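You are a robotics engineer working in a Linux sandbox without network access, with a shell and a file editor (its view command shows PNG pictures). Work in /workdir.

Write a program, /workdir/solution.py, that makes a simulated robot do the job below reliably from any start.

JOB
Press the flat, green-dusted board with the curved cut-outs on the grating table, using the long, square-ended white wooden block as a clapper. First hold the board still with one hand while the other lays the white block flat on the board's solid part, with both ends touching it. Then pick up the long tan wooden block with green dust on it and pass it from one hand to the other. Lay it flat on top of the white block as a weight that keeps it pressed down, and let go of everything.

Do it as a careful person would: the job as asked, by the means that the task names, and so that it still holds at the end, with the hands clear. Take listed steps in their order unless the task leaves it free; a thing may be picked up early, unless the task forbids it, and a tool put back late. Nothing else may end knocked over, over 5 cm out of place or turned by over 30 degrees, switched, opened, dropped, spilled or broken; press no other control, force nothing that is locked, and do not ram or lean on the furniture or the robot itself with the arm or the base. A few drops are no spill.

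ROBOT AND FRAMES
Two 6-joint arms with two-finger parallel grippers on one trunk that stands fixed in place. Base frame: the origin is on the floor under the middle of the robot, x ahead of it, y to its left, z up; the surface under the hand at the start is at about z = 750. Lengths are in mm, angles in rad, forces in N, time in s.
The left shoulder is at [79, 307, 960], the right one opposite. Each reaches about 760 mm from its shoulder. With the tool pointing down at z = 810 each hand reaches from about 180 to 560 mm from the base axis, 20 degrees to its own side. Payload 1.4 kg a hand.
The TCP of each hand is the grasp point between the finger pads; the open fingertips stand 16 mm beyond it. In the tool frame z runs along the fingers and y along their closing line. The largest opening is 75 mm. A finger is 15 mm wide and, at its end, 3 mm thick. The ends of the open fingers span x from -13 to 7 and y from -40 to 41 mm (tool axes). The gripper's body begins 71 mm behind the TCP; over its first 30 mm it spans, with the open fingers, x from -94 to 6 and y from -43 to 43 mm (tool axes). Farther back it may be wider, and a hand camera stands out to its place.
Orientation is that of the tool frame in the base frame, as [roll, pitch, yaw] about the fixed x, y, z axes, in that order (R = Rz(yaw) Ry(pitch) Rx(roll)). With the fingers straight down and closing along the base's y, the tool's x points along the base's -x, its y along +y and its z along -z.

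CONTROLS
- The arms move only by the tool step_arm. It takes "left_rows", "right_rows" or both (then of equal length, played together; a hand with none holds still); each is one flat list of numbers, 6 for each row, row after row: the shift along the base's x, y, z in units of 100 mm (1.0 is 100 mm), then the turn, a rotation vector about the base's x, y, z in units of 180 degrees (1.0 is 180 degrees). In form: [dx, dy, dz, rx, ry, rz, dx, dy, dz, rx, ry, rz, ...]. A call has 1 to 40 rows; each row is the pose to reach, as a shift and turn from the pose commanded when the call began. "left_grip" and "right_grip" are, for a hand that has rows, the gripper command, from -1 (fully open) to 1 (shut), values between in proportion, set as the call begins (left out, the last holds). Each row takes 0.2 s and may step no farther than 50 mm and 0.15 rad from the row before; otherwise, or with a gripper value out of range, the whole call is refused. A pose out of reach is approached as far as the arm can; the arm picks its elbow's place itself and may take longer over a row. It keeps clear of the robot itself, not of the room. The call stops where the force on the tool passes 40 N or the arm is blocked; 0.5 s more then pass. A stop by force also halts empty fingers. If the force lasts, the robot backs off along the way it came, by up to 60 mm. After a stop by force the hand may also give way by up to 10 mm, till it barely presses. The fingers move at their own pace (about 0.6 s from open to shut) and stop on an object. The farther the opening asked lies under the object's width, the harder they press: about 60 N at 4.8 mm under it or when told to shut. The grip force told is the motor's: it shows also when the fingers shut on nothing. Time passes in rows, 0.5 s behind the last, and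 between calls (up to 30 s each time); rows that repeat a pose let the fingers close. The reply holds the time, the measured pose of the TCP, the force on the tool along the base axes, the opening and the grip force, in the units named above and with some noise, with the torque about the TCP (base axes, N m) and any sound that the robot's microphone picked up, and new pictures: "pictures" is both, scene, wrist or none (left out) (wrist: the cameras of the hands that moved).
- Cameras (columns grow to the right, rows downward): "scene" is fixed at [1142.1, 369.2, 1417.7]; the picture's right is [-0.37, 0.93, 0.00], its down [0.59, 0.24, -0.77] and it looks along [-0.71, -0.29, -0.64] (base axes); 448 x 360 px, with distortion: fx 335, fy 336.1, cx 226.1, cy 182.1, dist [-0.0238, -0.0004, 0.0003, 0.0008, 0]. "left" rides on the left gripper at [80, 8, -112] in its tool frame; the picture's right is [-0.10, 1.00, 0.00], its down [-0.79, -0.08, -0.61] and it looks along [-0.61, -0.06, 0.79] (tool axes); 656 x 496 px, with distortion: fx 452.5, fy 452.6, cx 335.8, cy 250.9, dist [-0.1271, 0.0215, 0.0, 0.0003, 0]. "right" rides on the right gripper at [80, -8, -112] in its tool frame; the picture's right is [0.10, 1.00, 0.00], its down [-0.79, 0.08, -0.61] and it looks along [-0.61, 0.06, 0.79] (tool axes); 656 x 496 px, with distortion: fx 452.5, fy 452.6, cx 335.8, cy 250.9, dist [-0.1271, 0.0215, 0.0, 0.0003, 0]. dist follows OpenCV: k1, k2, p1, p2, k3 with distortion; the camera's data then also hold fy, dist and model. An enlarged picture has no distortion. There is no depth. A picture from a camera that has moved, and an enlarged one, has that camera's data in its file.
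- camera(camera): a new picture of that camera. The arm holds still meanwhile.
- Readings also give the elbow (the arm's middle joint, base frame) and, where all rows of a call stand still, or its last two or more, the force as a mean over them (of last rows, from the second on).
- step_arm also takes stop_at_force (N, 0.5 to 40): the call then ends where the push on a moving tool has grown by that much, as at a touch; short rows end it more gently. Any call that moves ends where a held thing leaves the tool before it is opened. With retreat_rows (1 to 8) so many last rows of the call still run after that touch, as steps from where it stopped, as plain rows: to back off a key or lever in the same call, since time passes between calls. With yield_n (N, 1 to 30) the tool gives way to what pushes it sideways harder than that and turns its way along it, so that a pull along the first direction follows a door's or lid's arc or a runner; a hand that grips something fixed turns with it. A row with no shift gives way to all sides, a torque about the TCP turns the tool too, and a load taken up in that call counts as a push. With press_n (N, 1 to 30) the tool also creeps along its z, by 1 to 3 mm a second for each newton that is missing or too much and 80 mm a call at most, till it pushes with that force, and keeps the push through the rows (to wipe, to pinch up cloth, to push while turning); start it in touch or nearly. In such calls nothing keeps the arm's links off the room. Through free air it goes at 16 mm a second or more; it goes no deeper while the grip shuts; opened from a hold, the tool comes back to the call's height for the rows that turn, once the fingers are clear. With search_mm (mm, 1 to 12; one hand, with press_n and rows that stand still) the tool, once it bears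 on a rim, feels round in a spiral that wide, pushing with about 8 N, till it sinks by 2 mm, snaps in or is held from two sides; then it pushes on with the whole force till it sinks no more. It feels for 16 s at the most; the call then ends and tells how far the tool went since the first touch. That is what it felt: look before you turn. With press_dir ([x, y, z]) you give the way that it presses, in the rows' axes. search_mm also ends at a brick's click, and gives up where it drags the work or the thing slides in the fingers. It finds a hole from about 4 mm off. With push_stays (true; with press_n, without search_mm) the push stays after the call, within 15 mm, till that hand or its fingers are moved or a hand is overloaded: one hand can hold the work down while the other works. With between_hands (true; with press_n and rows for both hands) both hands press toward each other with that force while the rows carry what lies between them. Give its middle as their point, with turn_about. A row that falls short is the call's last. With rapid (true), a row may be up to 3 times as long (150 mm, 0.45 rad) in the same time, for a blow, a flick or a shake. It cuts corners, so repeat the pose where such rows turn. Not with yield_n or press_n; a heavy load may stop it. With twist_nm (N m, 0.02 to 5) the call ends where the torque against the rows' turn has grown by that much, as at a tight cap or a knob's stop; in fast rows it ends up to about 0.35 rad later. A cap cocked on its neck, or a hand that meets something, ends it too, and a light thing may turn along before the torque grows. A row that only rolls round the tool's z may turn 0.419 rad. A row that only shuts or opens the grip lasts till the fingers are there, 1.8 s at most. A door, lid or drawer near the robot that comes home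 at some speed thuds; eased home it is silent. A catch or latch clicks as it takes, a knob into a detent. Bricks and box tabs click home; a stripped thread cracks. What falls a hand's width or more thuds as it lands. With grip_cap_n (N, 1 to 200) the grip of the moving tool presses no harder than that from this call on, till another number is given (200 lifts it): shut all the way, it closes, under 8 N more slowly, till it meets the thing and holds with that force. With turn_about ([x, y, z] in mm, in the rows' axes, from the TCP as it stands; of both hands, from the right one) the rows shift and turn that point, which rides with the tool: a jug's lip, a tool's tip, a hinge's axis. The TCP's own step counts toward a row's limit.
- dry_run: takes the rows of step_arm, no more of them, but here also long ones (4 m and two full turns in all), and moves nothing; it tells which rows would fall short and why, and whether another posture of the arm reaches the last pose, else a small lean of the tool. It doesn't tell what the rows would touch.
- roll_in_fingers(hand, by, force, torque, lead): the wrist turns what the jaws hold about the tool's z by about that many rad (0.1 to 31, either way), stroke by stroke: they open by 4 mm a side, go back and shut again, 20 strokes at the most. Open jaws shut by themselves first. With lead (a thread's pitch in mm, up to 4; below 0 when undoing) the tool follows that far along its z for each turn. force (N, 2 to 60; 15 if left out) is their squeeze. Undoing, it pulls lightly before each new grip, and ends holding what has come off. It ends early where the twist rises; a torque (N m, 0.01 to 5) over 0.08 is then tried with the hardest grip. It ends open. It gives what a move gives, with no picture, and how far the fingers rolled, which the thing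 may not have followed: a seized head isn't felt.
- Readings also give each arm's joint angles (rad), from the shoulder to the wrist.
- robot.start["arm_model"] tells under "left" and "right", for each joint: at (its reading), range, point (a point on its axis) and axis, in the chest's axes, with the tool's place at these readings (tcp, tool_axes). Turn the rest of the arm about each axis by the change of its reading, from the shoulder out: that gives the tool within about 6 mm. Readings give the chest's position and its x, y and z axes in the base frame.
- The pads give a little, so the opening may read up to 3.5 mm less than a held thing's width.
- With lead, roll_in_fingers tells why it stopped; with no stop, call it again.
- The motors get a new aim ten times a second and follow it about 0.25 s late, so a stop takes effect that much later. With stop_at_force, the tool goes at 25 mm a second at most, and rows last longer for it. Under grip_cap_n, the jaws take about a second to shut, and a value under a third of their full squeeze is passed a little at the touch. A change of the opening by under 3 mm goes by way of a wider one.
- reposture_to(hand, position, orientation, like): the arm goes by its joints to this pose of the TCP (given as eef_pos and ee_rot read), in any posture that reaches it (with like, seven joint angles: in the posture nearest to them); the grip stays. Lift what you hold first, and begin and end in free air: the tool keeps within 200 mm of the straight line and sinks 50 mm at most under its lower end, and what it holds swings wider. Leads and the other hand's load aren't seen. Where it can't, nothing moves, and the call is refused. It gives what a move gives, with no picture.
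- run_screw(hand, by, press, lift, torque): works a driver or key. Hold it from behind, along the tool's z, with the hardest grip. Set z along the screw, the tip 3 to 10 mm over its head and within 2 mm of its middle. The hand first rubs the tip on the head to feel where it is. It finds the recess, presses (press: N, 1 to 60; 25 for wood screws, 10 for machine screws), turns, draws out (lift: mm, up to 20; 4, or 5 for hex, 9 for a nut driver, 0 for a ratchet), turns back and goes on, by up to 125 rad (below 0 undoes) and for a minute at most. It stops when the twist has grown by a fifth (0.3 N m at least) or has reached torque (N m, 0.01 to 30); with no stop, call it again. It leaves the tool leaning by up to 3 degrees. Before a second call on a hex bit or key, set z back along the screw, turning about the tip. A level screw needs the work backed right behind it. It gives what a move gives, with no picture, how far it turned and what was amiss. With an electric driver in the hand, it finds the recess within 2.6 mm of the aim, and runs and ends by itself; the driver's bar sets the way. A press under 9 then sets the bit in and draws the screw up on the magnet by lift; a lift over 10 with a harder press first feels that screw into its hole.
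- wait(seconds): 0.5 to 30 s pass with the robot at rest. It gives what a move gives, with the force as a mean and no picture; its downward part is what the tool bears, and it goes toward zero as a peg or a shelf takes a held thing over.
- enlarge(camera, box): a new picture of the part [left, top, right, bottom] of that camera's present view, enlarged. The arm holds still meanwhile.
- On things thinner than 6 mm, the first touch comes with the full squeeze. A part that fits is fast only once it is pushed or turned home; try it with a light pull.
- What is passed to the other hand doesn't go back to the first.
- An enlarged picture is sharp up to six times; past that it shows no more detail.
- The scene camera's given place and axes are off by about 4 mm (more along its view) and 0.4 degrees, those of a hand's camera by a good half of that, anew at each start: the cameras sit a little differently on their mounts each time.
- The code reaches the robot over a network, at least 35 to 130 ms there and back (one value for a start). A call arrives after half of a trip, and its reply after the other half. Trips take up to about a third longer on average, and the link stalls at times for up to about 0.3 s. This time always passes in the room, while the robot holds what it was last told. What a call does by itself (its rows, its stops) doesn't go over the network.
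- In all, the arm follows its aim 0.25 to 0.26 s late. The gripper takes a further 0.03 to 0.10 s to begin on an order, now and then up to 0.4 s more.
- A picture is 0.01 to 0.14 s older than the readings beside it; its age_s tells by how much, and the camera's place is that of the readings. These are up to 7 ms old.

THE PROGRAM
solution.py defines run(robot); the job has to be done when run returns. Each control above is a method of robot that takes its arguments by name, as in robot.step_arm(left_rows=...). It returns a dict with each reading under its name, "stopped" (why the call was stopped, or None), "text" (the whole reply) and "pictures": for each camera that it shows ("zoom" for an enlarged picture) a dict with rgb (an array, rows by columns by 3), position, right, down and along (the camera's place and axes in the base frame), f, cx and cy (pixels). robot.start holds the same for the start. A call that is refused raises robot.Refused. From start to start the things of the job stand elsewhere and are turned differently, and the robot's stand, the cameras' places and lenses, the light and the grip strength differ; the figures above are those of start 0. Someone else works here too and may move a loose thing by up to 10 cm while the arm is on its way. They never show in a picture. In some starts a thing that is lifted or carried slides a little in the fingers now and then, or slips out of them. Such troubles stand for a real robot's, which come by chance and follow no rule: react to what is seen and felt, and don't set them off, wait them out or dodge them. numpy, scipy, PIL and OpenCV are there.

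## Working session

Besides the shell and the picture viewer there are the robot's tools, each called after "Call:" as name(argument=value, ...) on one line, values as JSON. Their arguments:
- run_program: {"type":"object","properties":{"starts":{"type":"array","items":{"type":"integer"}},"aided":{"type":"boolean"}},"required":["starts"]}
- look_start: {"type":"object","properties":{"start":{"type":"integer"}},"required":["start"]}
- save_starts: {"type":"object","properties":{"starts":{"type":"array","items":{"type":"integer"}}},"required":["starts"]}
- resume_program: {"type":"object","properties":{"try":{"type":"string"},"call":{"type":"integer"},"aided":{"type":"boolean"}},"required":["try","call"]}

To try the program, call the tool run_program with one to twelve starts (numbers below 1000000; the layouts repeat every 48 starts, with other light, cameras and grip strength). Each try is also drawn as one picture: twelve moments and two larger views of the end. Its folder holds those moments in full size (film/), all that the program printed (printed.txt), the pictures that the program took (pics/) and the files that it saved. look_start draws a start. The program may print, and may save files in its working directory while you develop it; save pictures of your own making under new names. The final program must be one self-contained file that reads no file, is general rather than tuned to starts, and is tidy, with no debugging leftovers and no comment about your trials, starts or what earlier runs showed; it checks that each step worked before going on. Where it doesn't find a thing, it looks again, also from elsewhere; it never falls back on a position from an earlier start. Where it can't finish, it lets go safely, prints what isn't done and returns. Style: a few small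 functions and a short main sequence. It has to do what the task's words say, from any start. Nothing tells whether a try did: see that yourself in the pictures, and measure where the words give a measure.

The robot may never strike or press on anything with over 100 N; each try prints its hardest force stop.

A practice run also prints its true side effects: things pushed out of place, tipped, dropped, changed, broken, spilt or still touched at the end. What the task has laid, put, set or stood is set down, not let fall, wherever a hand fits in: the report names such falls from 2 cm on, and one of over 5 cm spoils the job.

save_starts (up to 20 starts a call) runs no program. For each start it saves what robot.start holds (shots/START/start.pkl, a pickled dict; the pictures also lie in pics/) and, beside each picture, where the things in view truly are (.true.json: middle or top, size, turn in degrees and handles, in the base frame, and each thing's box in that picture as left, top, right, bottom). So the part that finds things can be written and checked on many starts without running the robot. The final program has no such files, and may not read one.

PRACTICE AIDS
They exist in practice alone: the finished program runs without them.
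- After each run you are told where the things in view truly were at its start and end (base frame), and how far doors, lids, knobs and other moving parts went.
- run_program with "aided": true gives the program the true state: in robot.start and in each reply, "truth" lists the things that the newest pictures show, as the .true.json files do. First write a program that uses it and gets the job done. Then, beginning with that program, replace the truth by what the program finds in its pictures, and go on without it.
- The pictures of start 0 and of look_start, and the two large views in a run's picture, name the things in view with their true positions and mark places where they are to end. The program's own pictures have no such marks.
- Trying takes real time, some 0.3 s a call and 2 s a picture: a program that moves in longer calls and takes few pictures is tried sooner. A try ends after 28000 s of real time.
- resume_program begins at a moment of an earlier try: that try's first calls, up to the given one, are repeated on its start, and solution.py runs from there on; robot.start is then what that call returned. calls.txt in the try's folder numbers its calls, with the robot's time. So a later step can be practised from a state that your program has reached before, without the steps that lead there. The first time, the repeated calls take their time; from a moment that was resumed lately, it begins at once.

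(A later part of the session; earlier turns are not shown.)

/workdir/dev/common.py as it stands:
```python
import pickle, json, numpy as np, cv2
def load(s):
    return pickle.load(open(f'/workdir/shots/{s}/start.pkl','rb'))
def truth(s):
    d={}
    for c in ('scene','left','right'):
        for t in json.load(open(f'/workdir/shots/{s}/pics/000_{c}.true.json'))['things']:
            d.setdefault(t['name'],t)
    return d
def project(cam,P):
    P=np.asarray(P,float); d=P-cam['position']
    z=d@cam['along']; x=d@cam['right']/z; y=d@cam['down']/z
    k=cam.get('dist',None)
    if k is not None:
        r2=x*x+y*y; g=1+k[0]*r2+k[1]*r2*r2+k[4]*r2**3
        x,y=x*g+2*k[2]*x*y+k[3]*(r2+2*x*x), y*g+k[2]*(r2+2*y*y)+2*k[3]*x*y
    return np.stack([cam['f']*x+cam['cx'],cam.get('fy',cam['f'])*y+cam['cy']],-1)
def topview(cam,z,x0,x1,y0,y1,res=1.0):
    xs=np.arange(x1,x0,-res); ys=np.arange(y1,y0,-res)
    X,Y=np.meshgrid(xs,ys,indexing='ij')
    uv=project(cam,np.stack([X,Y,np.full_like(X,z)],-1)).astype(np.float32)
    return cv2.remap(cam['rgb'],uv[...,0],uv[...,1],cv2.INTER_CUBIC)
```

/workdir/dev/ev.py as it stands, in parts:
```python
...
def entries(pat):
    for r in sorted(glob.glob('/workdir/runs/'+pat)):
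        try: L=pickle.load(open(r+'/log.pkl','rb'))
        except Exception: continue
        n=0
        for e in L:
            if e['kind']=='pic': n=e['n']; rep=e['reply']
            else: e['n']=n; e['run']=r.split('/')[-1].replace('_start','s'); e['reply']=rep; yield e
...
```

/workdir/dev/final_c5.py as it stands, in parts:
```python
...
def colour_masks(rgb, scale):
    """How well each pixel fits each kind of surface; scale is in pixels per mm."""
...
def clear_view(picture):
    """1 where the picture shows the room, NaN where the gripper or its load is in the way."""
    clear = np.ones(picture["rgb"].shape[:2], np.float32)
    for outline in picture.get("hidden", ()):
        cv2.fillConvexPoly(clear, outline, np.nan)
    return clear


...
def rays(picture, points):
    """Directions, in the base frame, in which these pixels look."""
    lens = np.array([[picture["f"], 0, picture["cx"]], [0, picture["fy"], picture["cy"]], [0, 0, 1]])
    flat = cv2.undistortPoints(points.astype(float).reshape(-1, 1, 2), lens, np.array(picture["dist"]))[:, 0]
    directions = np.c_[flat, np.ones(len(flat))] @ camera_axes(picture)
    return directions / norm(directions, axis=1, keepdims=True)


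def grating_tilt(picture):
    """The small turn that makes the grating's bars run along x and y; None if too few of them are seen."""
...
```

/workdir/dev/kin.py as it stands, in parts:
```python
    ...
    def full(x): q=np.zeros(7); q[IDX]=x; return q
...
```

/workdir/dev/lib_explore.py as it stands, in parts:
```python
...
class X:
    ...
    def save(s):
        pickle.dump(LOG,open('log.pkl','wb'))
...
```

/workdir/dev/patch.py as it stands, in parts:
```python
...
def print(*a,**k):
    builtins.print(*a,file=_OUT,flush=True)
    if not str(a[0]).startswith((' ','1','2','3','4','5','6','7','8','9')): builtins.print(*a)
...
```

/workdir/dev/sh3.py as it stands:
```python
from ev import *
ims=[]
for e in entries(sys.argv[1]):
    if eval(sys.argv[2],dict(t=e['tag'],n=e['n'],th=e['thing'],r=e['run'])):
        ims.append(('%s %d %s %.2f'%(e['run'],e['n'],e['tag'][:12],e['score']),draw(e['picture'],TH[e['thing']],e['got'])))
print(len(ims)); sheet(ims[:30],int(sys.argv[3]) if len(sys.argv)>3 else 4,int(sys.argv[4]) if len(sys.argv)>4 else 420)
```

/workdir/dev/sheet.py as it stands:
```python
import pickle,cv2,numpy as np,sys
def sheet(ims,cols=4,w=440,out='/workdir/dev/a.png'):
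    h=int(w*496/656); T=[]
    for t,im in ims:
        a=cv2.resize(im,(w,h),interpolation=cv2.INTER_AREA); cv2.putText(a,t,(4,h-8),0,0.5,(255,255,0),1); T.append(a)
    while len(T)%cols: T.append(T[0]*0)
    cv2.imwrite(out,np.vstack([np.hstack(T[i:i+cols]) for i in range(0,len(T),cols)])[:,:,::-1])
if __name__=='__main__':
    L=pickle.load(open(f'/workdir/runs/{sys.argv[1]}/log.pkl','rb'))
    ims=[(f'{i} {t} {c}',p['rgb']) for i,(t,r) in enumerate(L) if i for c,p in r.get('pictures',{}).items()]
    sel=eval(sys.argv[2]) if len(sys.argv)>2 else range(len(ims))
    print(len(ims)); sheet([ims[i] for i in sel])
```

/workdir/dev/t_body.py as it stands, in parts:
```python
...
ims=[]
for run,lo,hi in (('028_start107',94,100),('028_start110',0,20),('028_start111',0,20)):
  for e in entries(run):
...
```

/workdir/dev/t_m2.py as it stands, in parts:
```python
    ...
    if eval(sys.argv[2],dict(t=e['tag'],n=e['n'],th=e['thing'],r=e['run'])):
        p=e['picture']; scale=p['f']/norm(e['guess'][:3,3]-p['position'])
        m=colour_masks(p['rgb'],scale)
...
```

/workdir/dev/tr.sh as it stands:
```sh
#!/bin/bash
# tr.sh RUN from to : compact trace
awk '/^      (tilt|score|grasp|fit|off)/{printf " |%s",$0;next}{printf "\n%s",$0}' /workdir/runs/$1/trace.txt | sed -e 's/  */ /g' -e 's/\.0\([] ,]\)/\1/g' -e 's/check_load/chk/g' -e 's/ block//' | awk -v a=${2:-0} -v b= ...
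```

```bash
cd /workdir/dev; ./tr.sh 028_start111 0 125 400 | grep -vE "^ *dry|make_room" | grep -E "board" | grep -E "fit|Trouble" | sed -e 's/F\[[^]]*\]//' | cut -c1-260; cat t_scene.py; python3 sh3.py 028_start111 "th=='board' and 'hold' in t" 5 340
```

```text
 17 31.2 pick/lift/carry/move L p[340.8 -123.3 865.3]  w49.6 54 | tilt [ 3.4 0.8 -2.3] 285 | fit check_hold white 0.92 [384.5 -123.2 860.9 2.2 1.8 3.1] err [1.5 -10.2 4.9 0.2] tilt 4 | grasp [-43.7 1.8 3. -0.7 -29.6 0.5] | fit survey board 0.56 [672.5 108.5 76
 22 42.5 hold_board/move R p[463 -1.3 938.6]  w0 36 | tilt [ 2.2 -4.9 -2.8] 104 | fit hold_board board 0.63 [663.6 97.3 751 -1 0 0] err [-5.4 -9.7 -10 -1] tilt 0
 24 46.9 hold_board/move R p[451.2 0.1 829.9]  w0 36 | tilt [-2.3 1.6 -2.9] 289 | fit hold_board board 0.25 [734.9 119.1 760.2 -1.7 0 0] err [65.9 12.1 -0.8 -1.7] tilt 0
Trouble: the board is not to be seen.
 29 55.8 locate/lookouts/move R p[293.5 -380.6 999.6]  w0 37 | tilt [-1.7 -2.6 -2.9] 334 | fit locate board 0.65 [669.4 102.9 761 1.4 0 0] err [0.4 -4.1 0 1.4] tilt 0
 31 61 locate/lookouts/move R p[283.1 -142.1 1000.9]  w0 36 | tilt [-0.4 -2.9 -2.7] 163 | fit locate board 0.65 [673.1 101.8 761 -0.9 0 0] err [4.1 -5.2 0 -0.9] tilt 0
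 34 67.5 locate/lookouts/park/move R p[318.3 -377.6 989.3]  w0 37 | fit survey board 0.49 [673.2 108.1 761 -0.4 0 0] err [4.2 1.1 0 -0.4] tilt 0
 38 73.4 hold_board/move R p[457.8 -10.8 927.4]  w0 36 ['right hand out of reach, approached as far as the arm can: row 12 (row 12: joint 4 at its end (1 is at the shoulder); short by 5 mm and 0 rad)'] | tilt [ 2.5 -5.8 -3.2] 116 | fit hold_board board 0.40 [6
 40 77.5 hold_board/move R p[448.1 -6.6 841.5]  w0 36 | tilt [-2.6 2.4 -2.9] 296 | fit hold_board board 0.34 [703.8 134.7 760.7 -0.6 0 0] err [34.8 27.7 -0.3 -0.6] tilt 0
Trouble: the board is not where it was expected.
 48 91.9 hold_board/move R p[474.8 -4.9 936.9]  w0 36 ["right hand out of reach, approached as far as the arm can: row 13 (row 13: the arm can't take that pose from this posture; short by 35 mm and 0.052 rad)"] | tilt [ 2.2 -4.8 -2.9] 91 | fit hold_board board
Trouble: the board is not where it was expected.
 56 105 hold_board/move R p[443.6 -11.5 940.5]  w0 36 | tilt [ 2. -5.1 -2.9] 148 | fit hold_board board 0.47 [664.6 94.4 752.2 -0.9 0 0] err [-4.4 -12.6 -8.8 -0.9] tilt 0
 58 109 hold_board/move R p[449.4 -4.1 826.8]  w0 37 | tilt [-1.7 1.1 -2.5] 302 | fit hold_board board 0.36 [695.2 120.5 762.2 -0.5 0 0] err [26.2 13.5 1.2 -0.5] tilt 0
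Trouble: the board is not where it was expected.
 66 122.6 hold_board/move R p[478.9 -4.9 950.8]  w0 36 ["right hand out of reach, approached as far as the arm can: row 13 (row 13: the arm can't take that pose from this posture; short by 21 mm and 0.035 rad)"] | tilt [ 0.4 -2. -2.9] 95 | fit hold_board board
Trouble: the board is not where it was expected.
 74 136.4 hold_board/move R p[454.5 -0.9 935.1]  w0 37 | tilt [ 2.2 -4.7 -3. ] 125 | fit hold_board board 0.62 [665.3 98.3 748.2 -1 0 0] err [-3.7 -8.7 -12.8 -1] tilt 0
 76 140.1 hold_board/move R p[455 1.9 836.3]  w0 36 | tilt [-2.9 2.3 -2.8] 339 | fit hold_board board 0.35 [708.5 139.7 751.6 -0.5 0 0] err [39.5 32.7 -9.4 -0.5] tilt 0
Trouble: the board is not where it was expected.
 84 154.7 hold_board/move R p[478.2 -7 936.2]  w0 36 ["right hand out of reach, approached as far as the arm can: row 13 (row 13: the arm can't take that pose from this posture; short by 13 mm and 0.017 rad)"] | tilt [ 2.3 -5. -3. ] 96 | fit hold_board board 0
Trouble: the board is not where it was expected.
 92 168.6 hold_board/move R p[445.9 -25.6 940.1]  w0 36 ['right hand out of reach, approached as far as the arm can: row 12 (row 12: joint 4 at its end (1 is at the shoulder); short by 21 mm and 0.035 rad)'] | tilt [ 1.5 -4.2 -2.9] 114 | fit hold_board board 0
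 94 173.1 hold_board/move R p[455.3 0.6 828.8]  w0 36 | tilt [-0.5 -0.6 -2.9] 193 | fit hold_board board 0.38 [682.5 112.2 761.3 -0.7 0 0] err [13.5 5.2 0.3 -0.7] tilt 0
100 184.4 hold_board/bear_down R p[463.6 5.8 786.3]  w0 37 | tilt [ 0.8 -1.5 -2.7] 99 | fit hold_board board 0.59 [675.2 103.7 756.7 -0.9 0 0] err [6.2 -3.3 -4.3 -0.9] tilt 0 | fit survey board 0.49 [673.4 108.1 761 -0.4 0 0] err [4.4 1.1 0 -0.4] tilt 0 | tilt
import os; os.environ['OMP_NUM_THREADS']=os.environ['OPENBLAS_NUM_THREADS']='1'
from ev import *
import ev
from common import load,truth
from multiprocessing import Pool
cv2.setNumThreads(1)
if len(sys.argv)>1: ev.POWER,ev.COST=eval(sys.argv[1])
def one(s):
    st=load(s); t=truth(s); c=st['pictures']['scene']; out=[]
    for th,n in ((WHITE,'white wooden block'),(DUSTY,'dusty wooden block'),(BOARD,'routed offcut')):
        sc,pose=fit(c,th,*th.area); p=parts(pose)
        e=p[:3]-t[n]['centre']; y=(p[3]-t[n]['yaw']+90)%180-90; bad=np.hypot(*e[:2])>32 or abs(y)>8
        out.append((sc,bad,np.r_[e[:2],y]))
    return out
R=Pool(2).map(one,range(48))
for k in (0,1,2):
    sc=np.array([r[k][0] for r in R]); E=np.array([r[k][2] for r in R if not r[k][1]])
    print('bad',[(s,round(float(r[k][0]),2)) for s,r in enumerate(R) if r[k][1]],'true',np.sort(sc)[[0,1,2,5,24]].round(2),E.mean(0).round(1),E.std(0).round(1),abs(E).max(0).round(1))
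14
```

View /workdir/dev/a.png

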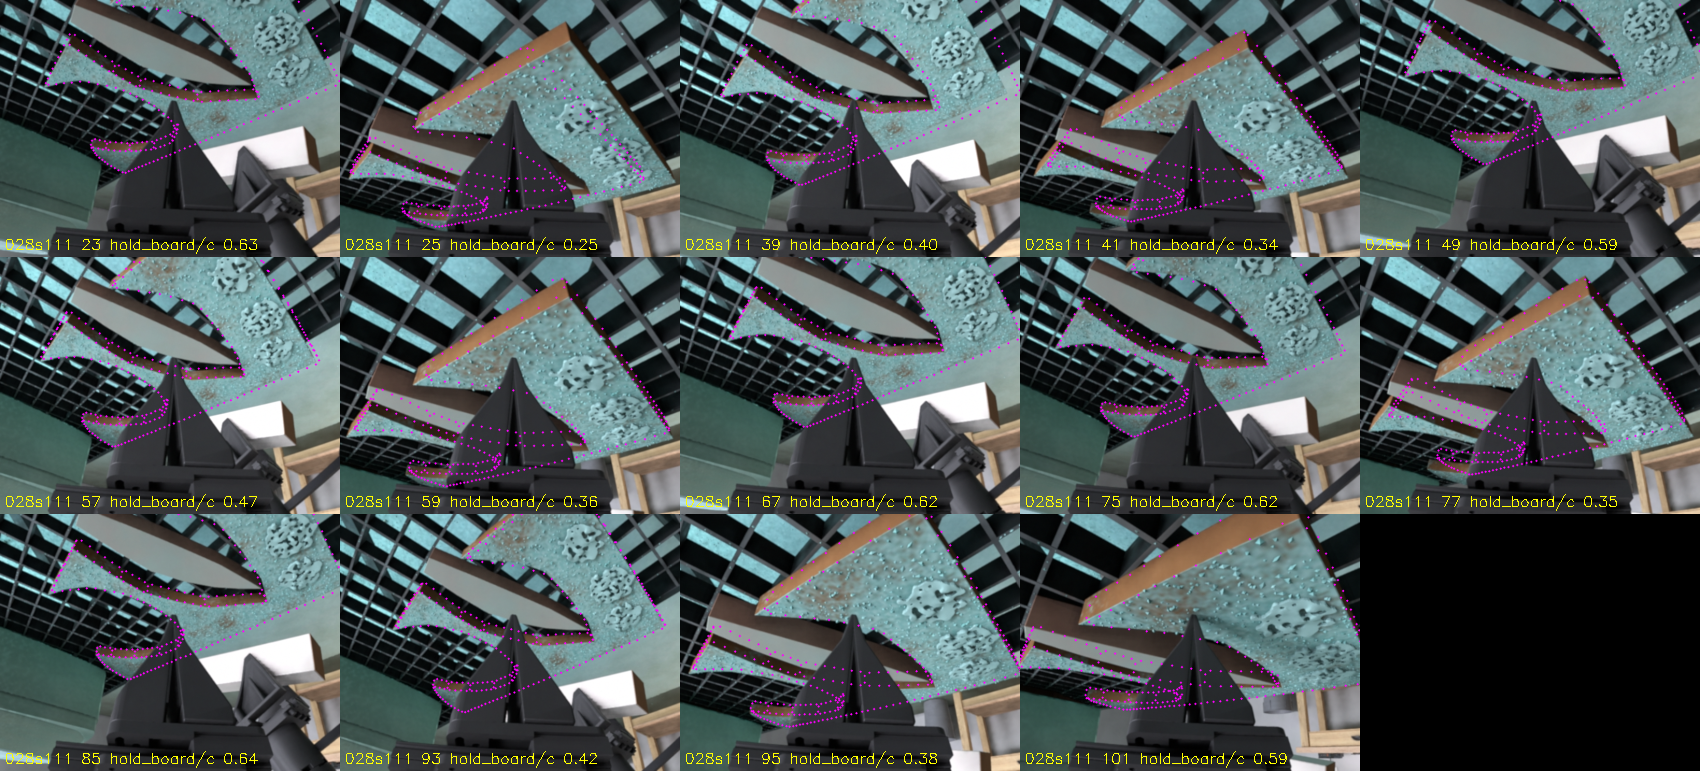

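```bash
cd /workdir/dev; cat > t_tilt.py <<'E'
from ev import *
def rawpic(e):
    side=[k for k in e['reply']['pictures']][0]
    p=dict(e['reply']['pictures'][side]); p['hidden']=e['picture']['hidden']; return p
def segs(picture):
    grey = (16 * np.sqrt(cv2.cvtColor(picture["rgb"], cv2.COLOR_RGB2GRAY).astype(float))).astype(np.uint8)
    lines = cv2.createLineSegmentDetector().detect(grey)[0].reshape(-1, 2, 2)
    length = norm(lines[:, 0] - lines[:, 1], axis=1)
    u, v = np.minimum(lines.mean(1).astype(int), np.array(grey.shape[::-1]) - 1).T
    masks = colour_masks(picture["rgb"], 2)
    clear = cv2.blur(10 * np.isnan(clear_view(picture)) + masks["wood"] + masks["white"], (17, 17))[v, u] < 0.1
    first, last = rays(picture, lines[:, 0]), rays(picture, lines[:, 1])
    keep = clear & (length > 12) & (first[:, 2] < -0.15)
    planes, middles, length = np.cross(first, last)[keep], (first + last)[keep] / 2, length[keep]
    planes /= norm(planes, axis=1, keepdims=True)
    return lines[keep],planes,middles,length
def solve(planes,middles,length,turn,tols=(6, 5, 4, 3, 3, 2, 2, 1.5, 1, 1, 0.7, 0.7, 0.5, 0.5)):
    each=np.arange(len(planes))
    for tolerance in np.radians(tols):
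        normals, lever = planes @ turn.T, np.sqrt(1 - (middles @ turn.T)[:, :2] ** 2)
        axis = np.argmin(abs(normals[:, :2] / lever), axis=1)
        miss = (normals[:, :2] / lever)[each, axis]
        slope = np.cross(normals, np.eye(3)[axis]) / lever[each, axis, None]
        w=np.minimum(length, 40) / (1 + (miss / tolerance) ** 2) ** 2
        weighted = slope.T * w
        turn = Rotation.from_rotvec(-np.linalg.solve(weighted @ slope + np.eye(3), weighted @ miss)).as_matrix() @ turn
    return turn,np.linalg.eigvalsh(weighted @ slope)[0],w.sum(),miss,axis
rv=lambda t: np.degrees(Rotation.from_matrix(t).as_rotvec())
if __name__=='__main__':
  ims=[]
  for e in entries('028_start111'):
    if e['thing']=='board' and e['n'] in (23,25,95):
        p=rawpic(e); L,*S=segs(p)
        for st,tols in (((0,0,0),None),((2,-5,-3),(1,1,.7,.7,.5,.5,.5,.5)),((-2.5,2,-3),(1,1,.7,.7,.5,.5,.5,.5))):
            t,q,w,miss,axis=solve(*S,Rotation.from_rotvec(np.radians(st)).as_matrix(),*([tols] if tols else []))
            print(e['n'],st,rv(t).round(1),round(q),round(w))
            if st==(0,0,0) or st[0]==2:
                im=p['rgb'].copy()
                for l,m,a in zip(L,miss,axis): cv2.line(im,tuple(l[0].astype(int)),tuple(l[1].astype(int)),((0,255,0),(255,255,0))[a] if abs(m)<0.01 else (255,0,0),2)
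                ims.append(('%d %s'%(e['n'],rv(t).round(1)),im))
  sheet(ims,3,560)
E
python3 t_tilt.py
```

```text
23 (0, 0, 0) [ 2.2 -4.9 -2.8] 104 1535
23 (2, -5, -3) [ 2.1 -4.6 -2.9] 93 1569
23 (-2.5, 2, -3) [ 0.9 -3.3 -2.8] 67 646
25 (0, 0, 0) [-2.3  1.6 -2.9] 289 2660
25 (2, -5, -3) [-2.3 -2.  -3.2] 59 2019
25 (-2.5, 2, -3) [-2.3  1.6 -2.9] 291 2661
95 (0, 0, 0) [-0.5 -0.6 -2.9] 193 2123
95 (2, -5, -3) [-0.5 -2.5 -2.9] 121 1903
95 (-2.5, 2, -3) [-0.6 -0.4 -2.9] 179 2142
```

View /workdir/dev/a.png

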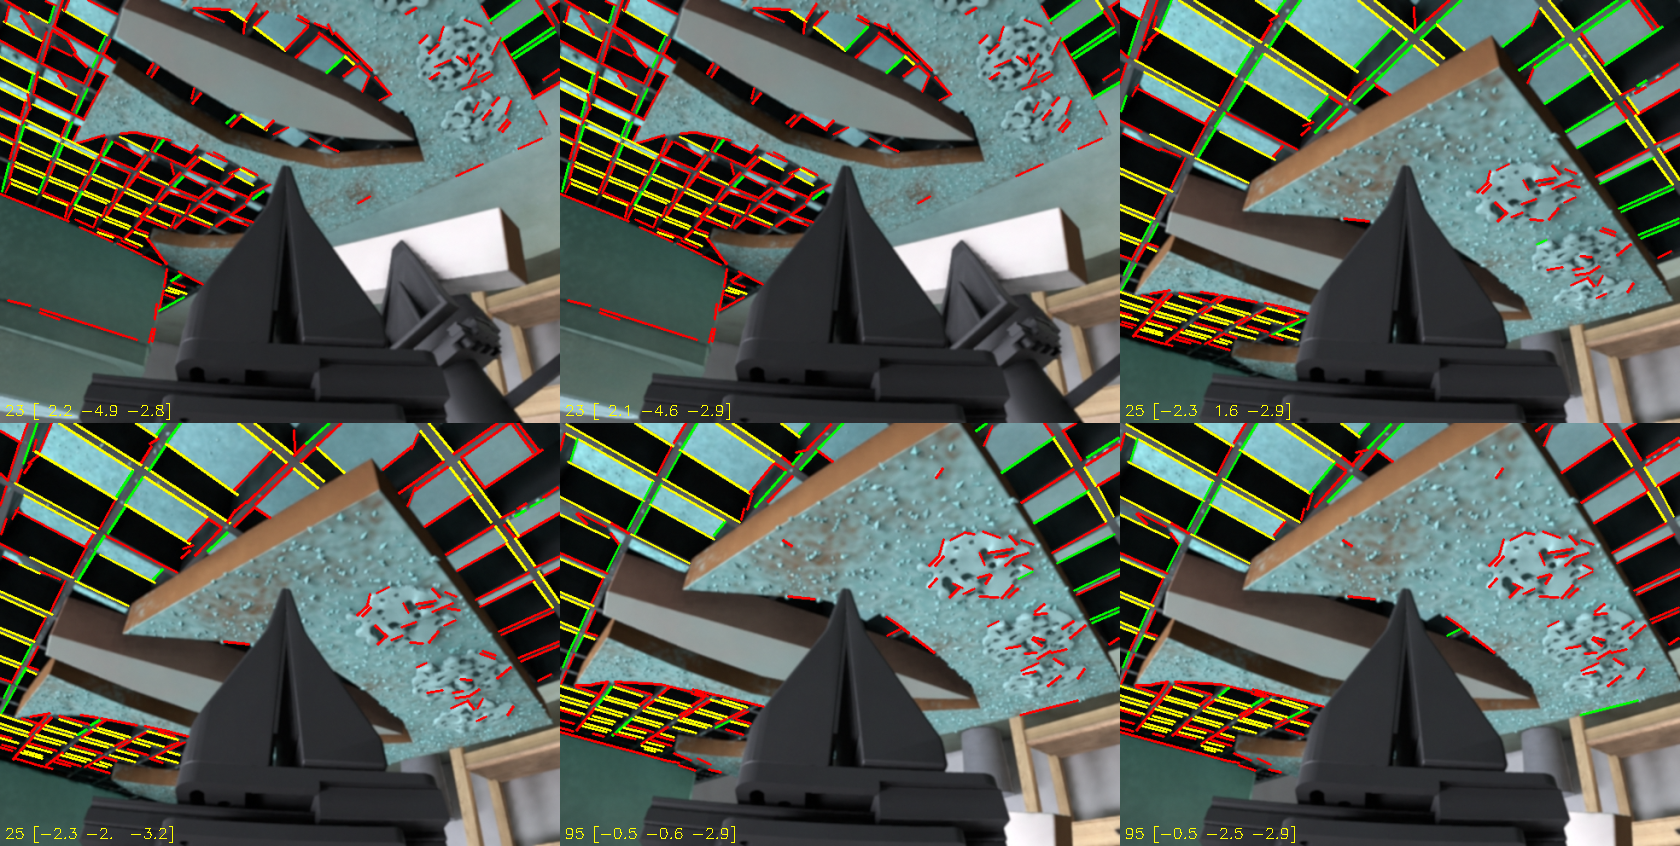

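```bash
cd /workdir/dev; cat > t_tilt2.py <<'E'
from t_tilt import *
import matplotlib; matplotlib.use('Agg'); import matplotlib.pyplot as plt
fig,ax=plt.subplots(2,3,figsize=(17,10))
for k,run in enumerate(('028_start111','028_start107','028_start110')):
  seen=set()
  for e in entries(run):
    if 'hidden' not in e['picture'] or e['n'] in seen or e['thing']=='board' and 'locate' not in e['tag']: continue
    seen.add(e['n'])
    if len(seen)>25: break
    p=rawpic(e); L,*S=segs(p)
    t,q,w,miss,axis=solve(*S,np.eye(3))
    if q<150: continue
    m=S[1]@t.T; pos=np.array(e['picture']['position']); P=pos+m*((750-pos[2])/m[:,2])[:,None]
    a,b=[rays(p,L[:,i])@t.T for i in (0,1)]; A,B=[pos+r*((750-pos[2])/r[:,2])[:,None] for r in (a,b)]
    d=(B-A); ang=(np.degrees(np.arctan2(d[:,1],d[:,0]))+45)%90-45
    for j in (0,1):
        s=(axis==j)&(abs(ang)<5)&(S[2]>25)
        ax[j,k].scatter(P[s,0],P[s,1],c=ang[s],cmap='coolwarm',vmin=-3,vmax=3,s=14); ax[j,k].set_xlim(100,1100); ax[j,k].set_ylim(-800,500); ax[j,k].set_title(run+' axis %d'%j)
plt.tight_layout(); plt.savefig('a.png',dpi=90)
E
python3 t_tilt2.py
```

```text
Traceback (most recent call last):
  File "/workdir/dev/t_tilt2.py", line 2, in <module>
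    import matplotlib; matplotlib.use('Agg'); import matplotlib.pyplot as plt
    ^^^^^^^^^^^^^^^^^
ModuleNotFoundError: No module named 'matplotlib'
```

View /workdir/dev/a.png

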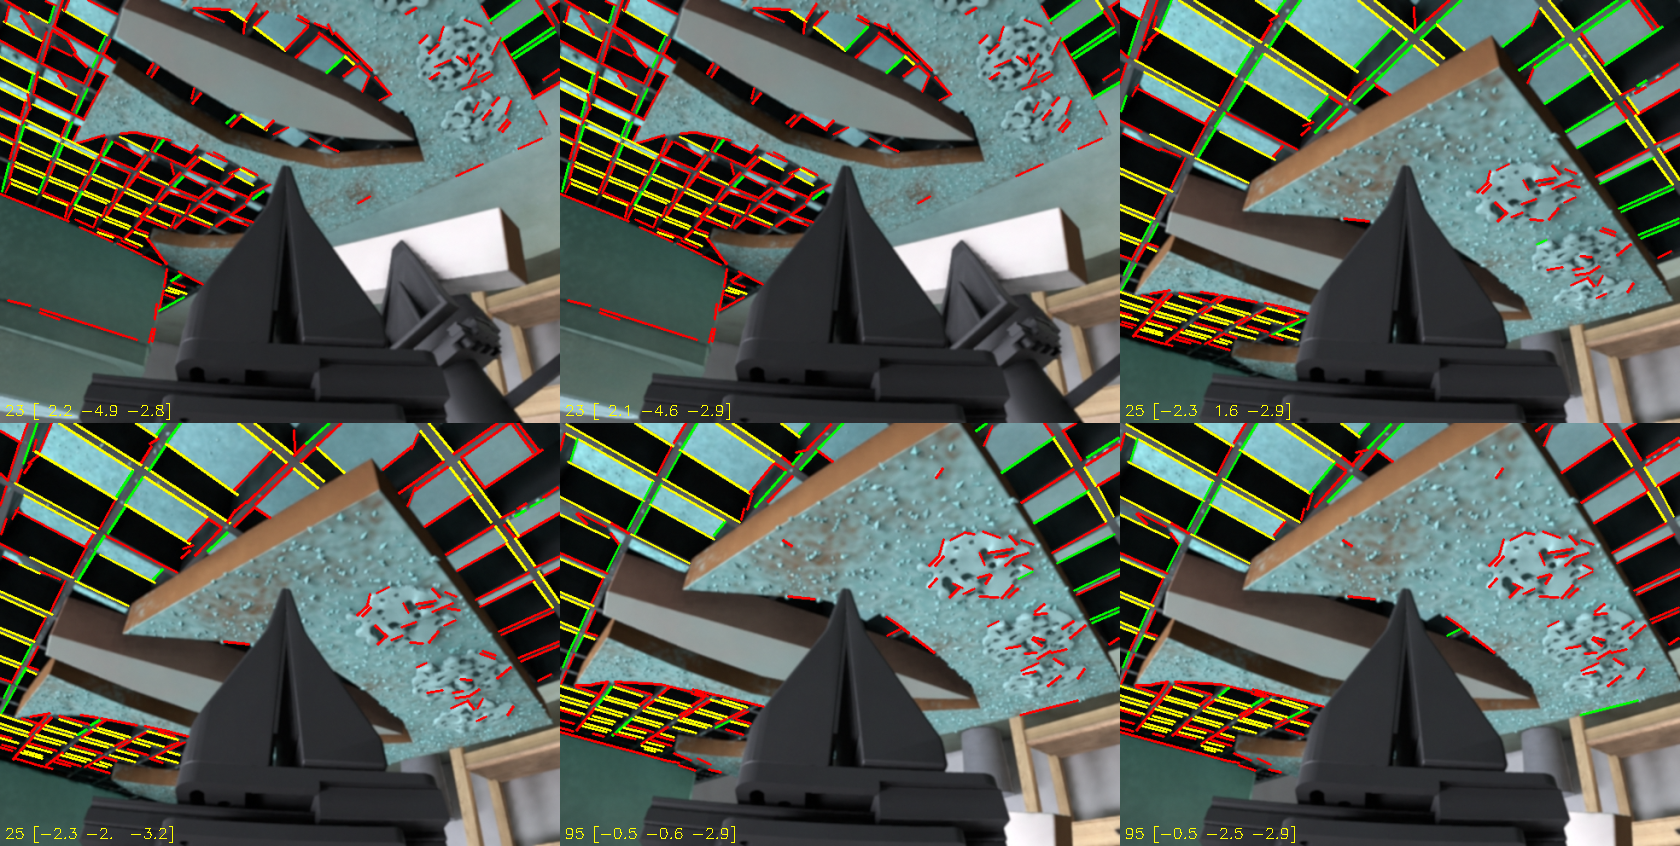

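```bash
cd /workdir/dev; cat > t_tilt2.py <<'E'
from t_tilt import *
ims=[]
for k,run in enumerate(('028_start111','028_start107','028_start110')):
  seen=set(); im=np.full((650,500,3),110,np.uint8); im2=im.copy()
  for e in entries(run):
    if 'hidden' not in e['picture'] or e['n'] in seen or e['thing']=='board' and 'locate' not in e['tag']: continue
    seen.add(e['n'])
    if len(seen)>25: break
    p=rawpic(e); L,*S=segs(p)
    t,q,w,miss,axis=solve(*S,np.eye(3))
    if q<150: continue
    pos=np.array(e['picture']['position'])
    a,b=[rays(p,L[:,i])@t.T for i in (0,1)]; A,B=[pos+r*((750-pos[2])/r[:,2])[:,None] for r in (a,b)]
    d=(B-A); ang=(np.degrees(np.arctan2(d[:,1],d[:,0]))+45)%90-45
    for P,an,ax,ln in zip((A+B)/2,ang,axis,S[2]):
        if abs(an)<5 and ln>25:
            s=np.clip(an/3,-1,1); col=(255,255*(1-s),255*(1-s)) if s>0 else (255*(1+s),255*(1+s),255)
            cv2.circle((im,im2)[ax],(int((P[0]-100)/2),int((500-P[1])/2)),3,tuple(map(int,col)),-1)
    print(run,e['n'],rv(t).round(1),round(q),round(w),'med x-bars %.1f y-bars %.1f'%tuple(np.median(ang[(axis==j)&(abs(ang)<5)]) for j in (0,1)),round(p['f']),np.round(p['dist'][:2],3)) if len(seen)<6 else 0
  ims+=[im,im2]
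from PIL import Image
Image.fromarray(np.vstack([np.hstack(ims[0::2]),np.hstack(ims[1::2])])).resize((1150,996)).save('a.png')
E
python3 t_tilt2.py
```

```text
028_start111 10 [ 3.4  0.7 -2. ] 506 3995 med x-bars 0.0 y-bars -0.1 452 [-0.127  0.022]
028_start111 12 [ 3.6  0.6 -1.9] 782 3622 med x-bars 0.0 y-bars -0.0 452 [-0.127  0.022]
028_start111 14 [ 3.6  0.7 -1.9] 940 3309 med x-bars -0.0 y-bars 0.0 452 [-0.127  0.022]
028_start111 18 [ 3.5  0.8 -2.3] 369 1757 med x-bars 0.0 y-bars -0.0 452 [-0.127  0.022]
028_start111 30 [-1.7 -2.6 -2.9] 334 2703 med x-bars -0.1 y-bars 0.1 452 [-0.127  0.022]
028_start107 10 [-1.2 -2.9 -0. ] 1045 4972 med x-bars 0.0 y-bars 0.0 452 [-0.127  0.022]
028_start107 12 [-1.1 -3.1 -0.2] 999 4500 med x-bars 0.0 y-bars -0.0 452 [-0.127  0.022]
028_start107 14 [-1.2 -3.1 -0.3] 933 3792 med x-bars 0.0 y-bars 0.0 452 [-0.127  0.022]
028_start107 21 [-1.  -3.  -0.4] 442 3035 med x-bars 0.1 y-bars 0.0 452 [-0.127  0.022]
028_start110 18 [-0.7 -1.4  4.2] 270 3157 med x-bars -0.0 y-bars -0.0 452 [-0.127  0.022]
028_start110 20 [-0.8 -1.5  4.4] 337 2524 med x-bars -0.1 y-bars 0.0 452 [-0.127  0.022]
028_start110 36 [-0.6 -1.5  4.3] 315 3669 med x-bars 0.0 y-bars 0.0 452 [-0.127  0.022]
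028_start110 52 [-0.7 -1.4  4.3] 352 3719 med x-bars -0.0 y-bars -0.0 452 [-0.127  0.022]
028_start110 54 [-0.5 -1.4  4.3] 455 3515 med x-bars 0.0 y-bars 0.0 452 [-0.127  0.022]
```

View /workdir/dev/a.png

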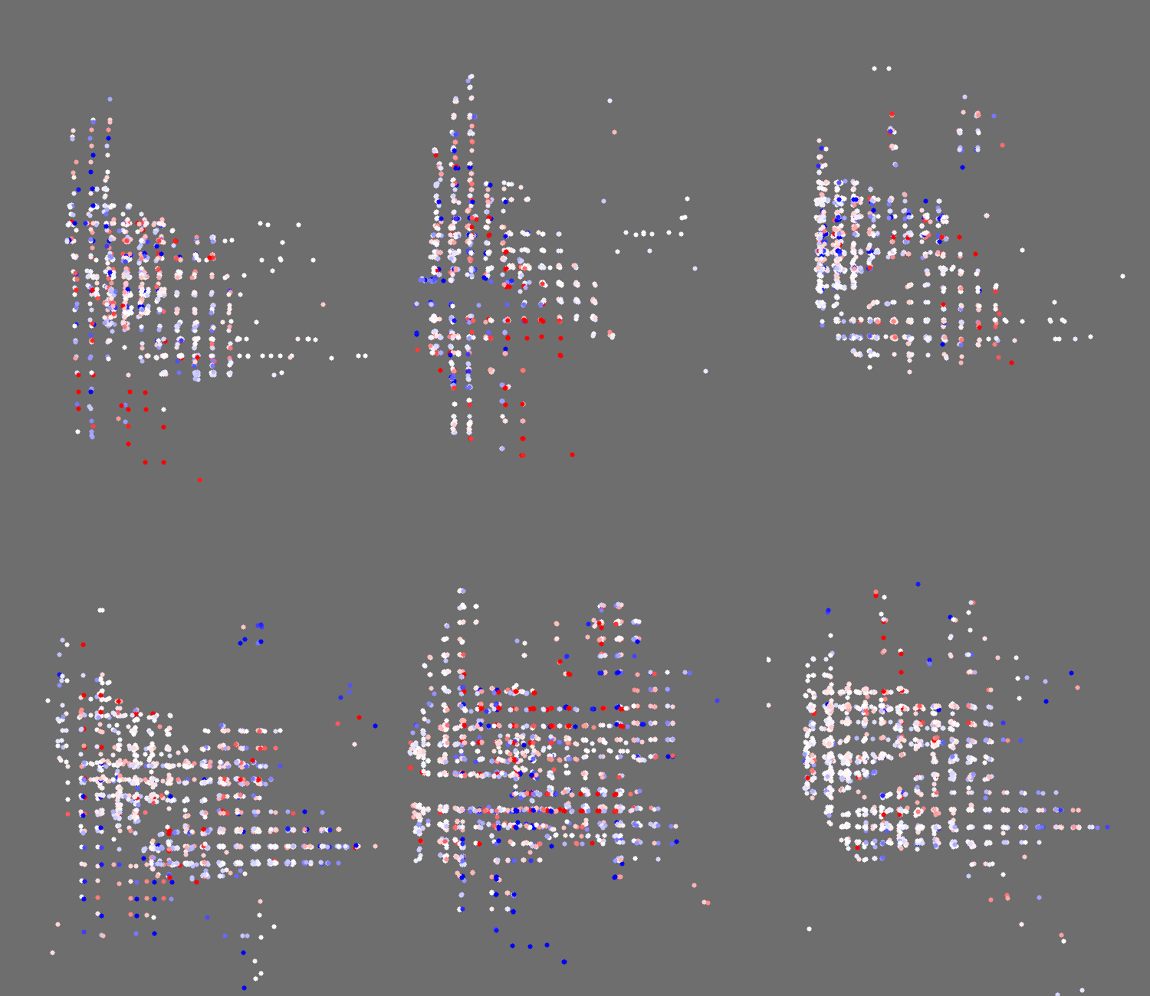

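```bash
cd /workdir/dev; cat > t_lens.py <<'E'
from t_tilt import *
from scipy.optimize import least_squares
def lensfit(pics):
    Ls=[segs(p) for p in pics]
    def geo(p,L,x):
        q=dict(p); q['f']=p['f']*(1+x[1]); q['fy']=p['fy']*(1+x[1]); q['dist']=[p['dist'][0]+x[0],p['dist'][1]+x[4],0,0,0]; q['cx']=p['cx']+100*x[2]; q['cy']=p['cy']+100*x[3]
        a,b=rays(q,L[:,0]),rays(q,L[:,1]); pl=np.cross(a,b); return pl/norm(pl,axis=1,keepdims=True),(a+b)/2
    x=np.zeros(5); T=[rv(solve(*l[1:],np.eye(3))[0]) for l in Ls]
    def res(v):
        out=[]
        for i,(p,l) in enumerate(zip(pics,Ls)):
            pl,m=geo(p,l[0],v[:5]); t=Rotation.from_rotvec(np.radians(v[5+3*i:8+3*i])).as_matrix()
            r=(pl@t.T)[:,:2]/np.sqrt(1-(m@t.T)[:,:2]**2); out.append(np.degrees(r[np.arange(len(r)),np.argmin(abs(r),1)])*np.sqrt(np.minimum(l[3],40)/40))
        return np.concatenate(out+[v[:5]*[1,1,3,3,10]])
    v=np.r_[x,np.ravel(T)]; r0=res(v)
    for s in (1,0.4): v=least_squares(res,v,loss='cauchy',f_scale=s,max_nfev=25).x
    return v[:5],(abs(r0)<0.4).mean(),(abs(res(v))<0.4).mean(),np.array(T),v[5:].reshape(-1,3)
if __name__=='__main__':
 for run in sys.argv[1:]:
  for side in ('left','right'):
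    pics=[];seen=set()
    for e in entries(run):
        if 'hidden' in e['picture'] and side in e['reply']['pictures'] and e['n'] not in seen: seen.add(e['n']); pics.append(rawpic(e))
    pics=pics[:6]; x,a,b,T,T2=lensfit(pics); p=pics[0]
    print(run,side,'given',p['f'],p['fy'],p['cx'],p['cy'],p['dist'][:2],'| dk1 %.3f df %.3f dcx %.2f dcy %.2f dk2 %.3f'%tuple(x),'inl %.2f -> %.2f'%(a,b),'max dtilt',abs(T-T2).max(0).round(1))
E
python3 t_lens.py 028_start111 028_start107 028_start110 026_start35 026_start37 026_start38; cat ../shots/500/pics/000_right.json; echo; cat ../shots/501/pics/000_right.json
```

```text
028_start111 left given 452.5 452.6 335.8 250.9 [-0.1271  0.0215] | dk1 -0.020 df 0.078 dcx -0.07 dcy -0.02 dk2 0.008 inl 0.53 -> 0.53 max dtilt [0.4 1.4 0.6]
028_start111 right given 452.5 452.6 335.8 250.9 [-0.1271  0.0215] | dk1 -0.013 df -0.026 dcx 0.06 dcy -0.26 dk2 0.007 inl 0.30 -> 0.30 max dtilt [1.6 2.8 0.7]
028_start107 left given 452.5 452.6 335.8 250.9 [-0.1271  0.0215] | dk1 -1.482 df 2.487 dcx 0.11 dcy -0.07 dk2 3.475 inl 0.53 -> 0.54 max dtilt [ 2.5 17.3  6.7]
028_start107 right given 452.5 452.6 335.8 250.9 [-0.1271  0.0215] | dk1 -0.000 df -0.019 dcx -0.04 dcy -0.11 dk2 0.001 inl 0.31 -> 0.32 max dtilt [0.9 1.3 0.3]
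028_start110 left given 452.5 452.6 335.8 250.9 [-0.1271  0.0215] | dk1 -0.080 df 0.102 dcx -0.21 dcy -0.40 dk2 0.044 inl 0.37 -> 0.38 max dtilt [2.3 2.1 1.8]
028_start110 right given 452.5 452.6 335.8 250.9 [-0.1271  0.0215] | dk1 -0.012 df 0.052 dcx 0.06 dcy -0.07 dk2 0.003 inl 0.53 -> 0.53 max dtilt [0.3 1.  0.3]
026_start35 left given 452.5 452.6 335.8 250.9 [-0.1271  0.0215] | dk1 -0.048 df 0.055 dcx -0.09 dcy -0.33 dk2 0.023 inl 0.34 -> 0.35 max dtilt [2.5 2.4 0.7]
026_start35 right given 452.5 452.6 335.8 250.9 [-0.1271  0.0215] | dk1 -0.002 df -0.002 dcx 0.03 dcy -0.08 dk2 0.001 inl 0.52 -> 0.52 max dtilt [0.7 0.6 0.2]
026_start37 left given 452.5 452.6 335.8 250.9 [-0.1271  0.0215] | dk1 -0.058 df 0.082 dcx -0.33 dcy -0.42 dk2 0.031 inl 0.44 -> 0.44 max dtilt [2.8 2.5 2.8]
026_start37 right given 452.5 452.6 335.8 250.9 [-0.1271  0.0215] | dk1 -0.010 df 0.031 dcx 0.14 dcy -0.01 dk2 0.005 inl 0.54 -> 0.55 max dtilt [0.4 0.5 1. ]
026_start38 left given 452.5 452.6 335.8 250.9 [-0.1271  0.0215] | dk1 -0.041 df 0.075 dcx -0.18 dcy -0.21 dk2 0.024 inl 0.41 -> 0.40 max dtilt [1.  1.1 1.7]
026_start38 right given 452.5 452.6 335.8 250.9 [-0.1271  0.0215] | dk1 0.000 df -0.000 dcx 0.02 dcy -0.06 dk2 -0.002 inl 0.57 -> 0.57 max dtilt [0.5 0.4 0.1]
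{"position": [245.1, -231.7, 1065.7], "right": [-0.0961, 0.9954, 0.0034], "down": [0.7846, 0.0737, 0.6157], "along": [0.6126, 0.0619, -0.7879], "f": 452.5, "cx": 335.8, "cy": 250.9, "fy": 452.6, "dist": [-0.1271, 0.0215, 0.0, 0.0003, 0], "model": "radial", "age_s": 0.063}
{"position": [171.4, -111.4, 1127.7], "right": [-0.0982, 0.9951, 0.0068], "down": [0.7866, 0.0733, 0.6132], "along": [0.6098, 0.0656, -0.7899], "f": 452.5, "cx": 335.8, "cy": 250.9, "fy": 452.6, "dist": [-0.1271, 0.0215, 0.0, 0.0003, 0], "model": "radial", "age_s": 0.044}
```

```bash
cd /workdir/dev; cat > t_tilt3.py <<'E'
import os; os.environ['OMP_NUM_THREADS']=os.environ['OPENBLAS_NUM_THREADS']='1'
from t_tilt import *
cv2.setNumThreads(1)
def chords(planes,middles,ang=3,lo=0.04,hi=0.3):
    m=middles/norm(middles,axis=1,keepdims=True)
    ch=np.cross(m[:,None],m); span=norm(ch,axis=2); c=np.cos(np.radians(ang))*span
    i,j=np.nonzero(((ch*planes).sum(2)>c)&((ch*planes[:,None]).sum(2)>c)&(lo<span)&(span<hi))
    return ch[i,j]/span[i,j,None],(m[i]+m[j])/2,np.full(len(i),20.)
def methods(p):
    L,*S=segs(p); out=[solve(*S,np.eye(3))[:2]]
    for ang,hi in ((3,0.3),(3,0.5),(2,0.4),(4,0.3)):
        C=chords(S[0],S[1],ang,0.04,hi)
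        out.append(solve(*C,np.eye(3),(6,5,4,3,3,2,2,1.5,1,1,0.7,0.7,0.5,0.5,0.3,0.3))[:2] if len(C[0]) else (np.eye(3),0))
    return out
if __name__=='__main__':
  for run,side in (('028_start111','right'),('028_start107','right')):
    seen=set()
    for e in entries(run):
        if 'hidden' in e['picture'] and side in e['reply']['pictures'] and e['n'] not in seen and len(seen)<14:
            seen.add(e['n']); p=rawpic(e)
            print(run[-3:],e['n'],e['tag'][:10].ljust(10),' | '.join('%s %4d'%(f(rv(t)),q) for t,q in methods(p)))
E
python3 t_tilt3.py
```

```text
111 23 hold_board [  2.2  -4.9  -2.8]  103 | [  2.2  -4.0  -2.8]  242 | [  2.2  -4.0  -2.8]  269 | [  2.2  -3.9  -2.8]  201 | [  2.3  -4.0  -2.8]  249
111 25 hold_board [ -2.3   1.6  -2.9]  289 | [ -2.2   1.7  -2.8]  159 | [ -2.2   1.7  -2.8]  174 | [ -2.2   1.7  -2.8]   69 | [ -2.2   1.7  -2.8]  232
111 30 locate     [ -1.7  -2.6  -2.9]  333 | [ -0.8  -1.5  -2.5]  885 | [ -0.8  -1.5  -2.5] 1133 | [ -0.8  -1.5  -2.5]  826 | [ -0.8  -1.6  -2.5]  930
111 32 locate     [ -0.4  -2.9  -2.7]  163 | [ -0.2  -2.6  -2.5]  277 | [ -0.2  -2.6  -2.5]  317 | [ -0.2  -2.5  -2.5]  203 | [ -0.3  -2.6  -2.5]  302
111 39 hold_board [  2.5  -5.8  -3.2]  115 | [  2.7  -5.1  -2.8]  193 | [  2.7  -5.1  -2.8]  212 | [  2.7  -5.0  -2.8]  124 | [  2.7  -5.1  -2.8]  198
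111 41 hold_board [ -2.6   2.4  -2.9]  296 | [ -2.5   2.4  -2.8]  197 | [ -2.5   2.4  -2.8]  219 | [ -2.6   2.4  -2.8]  175 | [ -2.5   2.4  -2.8]  227
111 49 hold_board [  2.2  -4.8  -2.9]   91 | [  2.3  -4.0  -2.8]  240 | [  2.3  -4.0  -2.8]  260 | [  2.3  -3.9  -2.8]  174 | [  2.3  -4.1  -2.8]  256
111 57 hold_board [  2.0  -5.1  -2.9]  148 | [  2.1  -4.2  -2.7]  206 | [  2.0  -4.2  -2.7]  227 | [  2.0  -4.2  -2.7]  185 | [  2.1  -4.2  -2.7]  216
111 59 hold_board [ -1.7   1.1  -2.5]  302 | [ -1.7   1.1  -2.5]   90 | [ -1.7   1.1  -2.5]   98 | [ -1.7   1.1  -2.5]   91 | [ -1.7   1.2  -2.4]  200
111 67 hold_board [  0.4  -2.0  -2.9]   95 | [  0.4  -1.3  -2.8]  206 | [  0.4  -1.3  -2.8]  232 | [  0.4  -1.3  -2.8]  195 | [  0.4  -1.4  -2.8]  212
111 75 hold_board [  2.2  -4.7  -3.0]  124 | [  2.1  -4.0  -2.8]  185 | [  2.1  -4.0  -2.8]  198 | [  2.1  -4.0  -2.8]  186 | [  2.1  -4.0  -2.8]  185
111 77 hold_board [ -2.9   2.3  -2.8]  339 | [ -2.7   2.5  -2.6]  207 | [ -2.7   2.5  -2.6]  225 | [ -2.7   2.5  -2.6]  138 | [ -2.7   2.5  -2.6]  226
111 85 hold_board [  2.3  -5.0  -3.0]   95 | [  2.4  -4.2  -2.8]  177 | [  2.4  -4.2  -2.8]  195 | [  2.4  -4.2  -2.8]  150 | [  2.4  -4.2  -2.8]  186
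111 93 hold_board [  1.5  -4.2  -2.9]  114 | [  1.5  -3.6  -2.7]  252 | [  1.5  -3.6  -2.7]  284 | [  1.5  -3.6  -2.8]  207 | [  1.5  -3.7  -2.7]  262
107 26 hold_board [ -0.4  -1.3  -2.3]  159 | [ -0.4  -1.0  -2.3]  203 | [ -0.4  -1.0  -2.3]  222 | [ -0.4  -1.0  -2.3]  184 | [ -0.4  -1.0  -2.3]  207
107 28 hold_board [ -0.1  -0.6  -2.0]   67 | [  1.9   3.4   2.8]   96 | [  1.9   3.3   2.8]  106 | [  1.9   3.4   2.8]   86 | [  1.9   3.4   2.8]   96
107 33 hold_board [ -0.2  -0.9  -2.3]  122 | [  1.5   3.3   2.9]  123 | [  1.5   3.3   2.9]  139 | [  1.5   2.1   2.9]   59 | [  1.5   3.3   2.9]  124
107 95 pick/confi [ -1.1  -1.6  -2.0]  226 | [ -1.1  -1.1  -1.9]  286 | [ -1.1  -1.1  -1.9]  361 | [ -1.1  -1.1  -1.9]  265 | [ -1.1  -1.1  -1.9]  299
107 97 pick/confi [ -1.0  -1.7  -2.0]  236 | [ -1.2  -1.3  -2.1]  136 | [ -1.2  -1.3  -2.1]  220 | [ -1.2  -1.2  -2.1]  148 | [ -1.2  -1.3  -2.1]  144
107 99 pick/confi [ -0.9  -1.5  -2.0]  176 | [ -1.2  -1.3  -2.0]   60 | [ -1.2  -1.3  -2.0]  100 | [ -1.2  -1.3  -2.0]   78 | [ -1.2  -1.3  -2.0]   61
107 159 locate     [ -1.3  -0.4  -2.0]  292 | [ -1.2  -0.8  -1.8]  555 | [ -1.1  -0.8  -1.8]  717 | [ -1.2  -0.8  -1.8]  522 | [ -1.1  -0.8  -1.8]  587
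107 161 locate     [ -0.9  -2.5  -2.1]  168 | [ -0.7  -1.5  -1.9]  349 | [ -0.8  -1.5  -1.9]  420 | [ -0.8  -1.5  -2.0]  248 | [ -0.7  -1.5  -1.9]  393
107 177 pick/confi [ -1.4  -1.7  -2.0]  181 | [ -1.2  -1.2  -2.0]  224 | [ -1.2  -1.2  -2.0]  308 | [ -1.2  -1.2  -2.0]  214 | [ -1.2  -1.2  -2.0]  234
107 179 pick/confi [ -1.1  -1.6  -2.1]  216 | [ -1.2  -1.3  -2.1]  135 | [ -1.2  -1.3  -2.1]  216 | [ -1.2  -1.3  -2.1]  163 | [ -1.2  -1.3  -2.1]  139
107 181 pick/confi [ -1.0  -1.5  -2.0]  173 | [ -1.2  -1.3  -2.0]   67 | [ -1.2  -1.3  -2.0]  102 | [ -1.2  -1.3  -2.0]   82 | [ -1.2  -1.3  -2.0]   70
107 272 pick/confi [ -1.0  -1.5  -1.9]  195 | [ -1.2  -1.1  -2.0]  196 | [ -1.2  -1.1  -2.0]  275 | [ -1.2  -1.1  -2.0]  194 | [ -1.2  -1.1  -2.0]  204
107 274 pick/confi [ -1.1  -1.4  -2.0]  209 | [ -1.1  -1.3  -2.1]  117 | [ -1.1  -1.3  -2.1]  165 | [ -1.1  -1.3  -2.1]  129 | [ -1.1  -1.3  -2.1]  123
107 276 pick/confi [ -1.2  -1.3  -2.1]  178 | [ -1.1  -1.2  -2.0]   67 | [ -1.1  -1.2  -2.0]  122 | [ -1.2  -1.3  -2.0]   67 | [ -1.1  -1.2  -2.0]   72
```

```bash
cd /workdir/dev; cat > t_mv.py <<'E'
from t_tilt import *
import re
for run in sys.argv[1:]:
  P={}
  for l in open('/workdir/runs/%s/trace.txt'%run):
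    m=re.match(r' *(\d+) +([\d.]+) \S+ ([LR]) p\[([^\]]*)\]',l)
    if m: P[int(m[1])]=(float(m[2]),np.array(m[4].split(),float))
  seen=set()
  for e in entries(run):
    if 'hold_board' in e['tag'] and e['n'] not in seen and e['n']-1 in P:
        seen.add(e['n']); r=e['reply']; p=rawpic(e); t=grating_tilt(p) 
        print(run[-3:],e['n'],'moved',f(r['right_eef_pos']-P[e['n']-1][1]),'dt %.1f age %.2f'%(r['time_s']-P[e['n']-1][0],p.get('age_s',-1)),np.round(r['right_joint angles'],2),f(rv(t)) if t is not None else None)
E
python3 t_mv.py 028_start111 028_start107 028_start110 026_start35 026_start37 026_start38 | grep -v tilt
```

```text
Traceback (most recent call last):
  File "/workdir/dev/t_mv.py", line 12, in <module>
    print(run[-3:],e['n'],'moved',f(r['right_eef_pos']-P[e['n']-1][1]),'dt %.1f age %.2f'%(r['time_s']-P[e['n']-1][0],p.get('age_s',-1)),np.round(r['right_joint angles'],2),f(rv(t)) if t is not None else None)
                                    ~^^^^^^^^^^^^^^^^^
KeyError: 'right_eef_pos'
```

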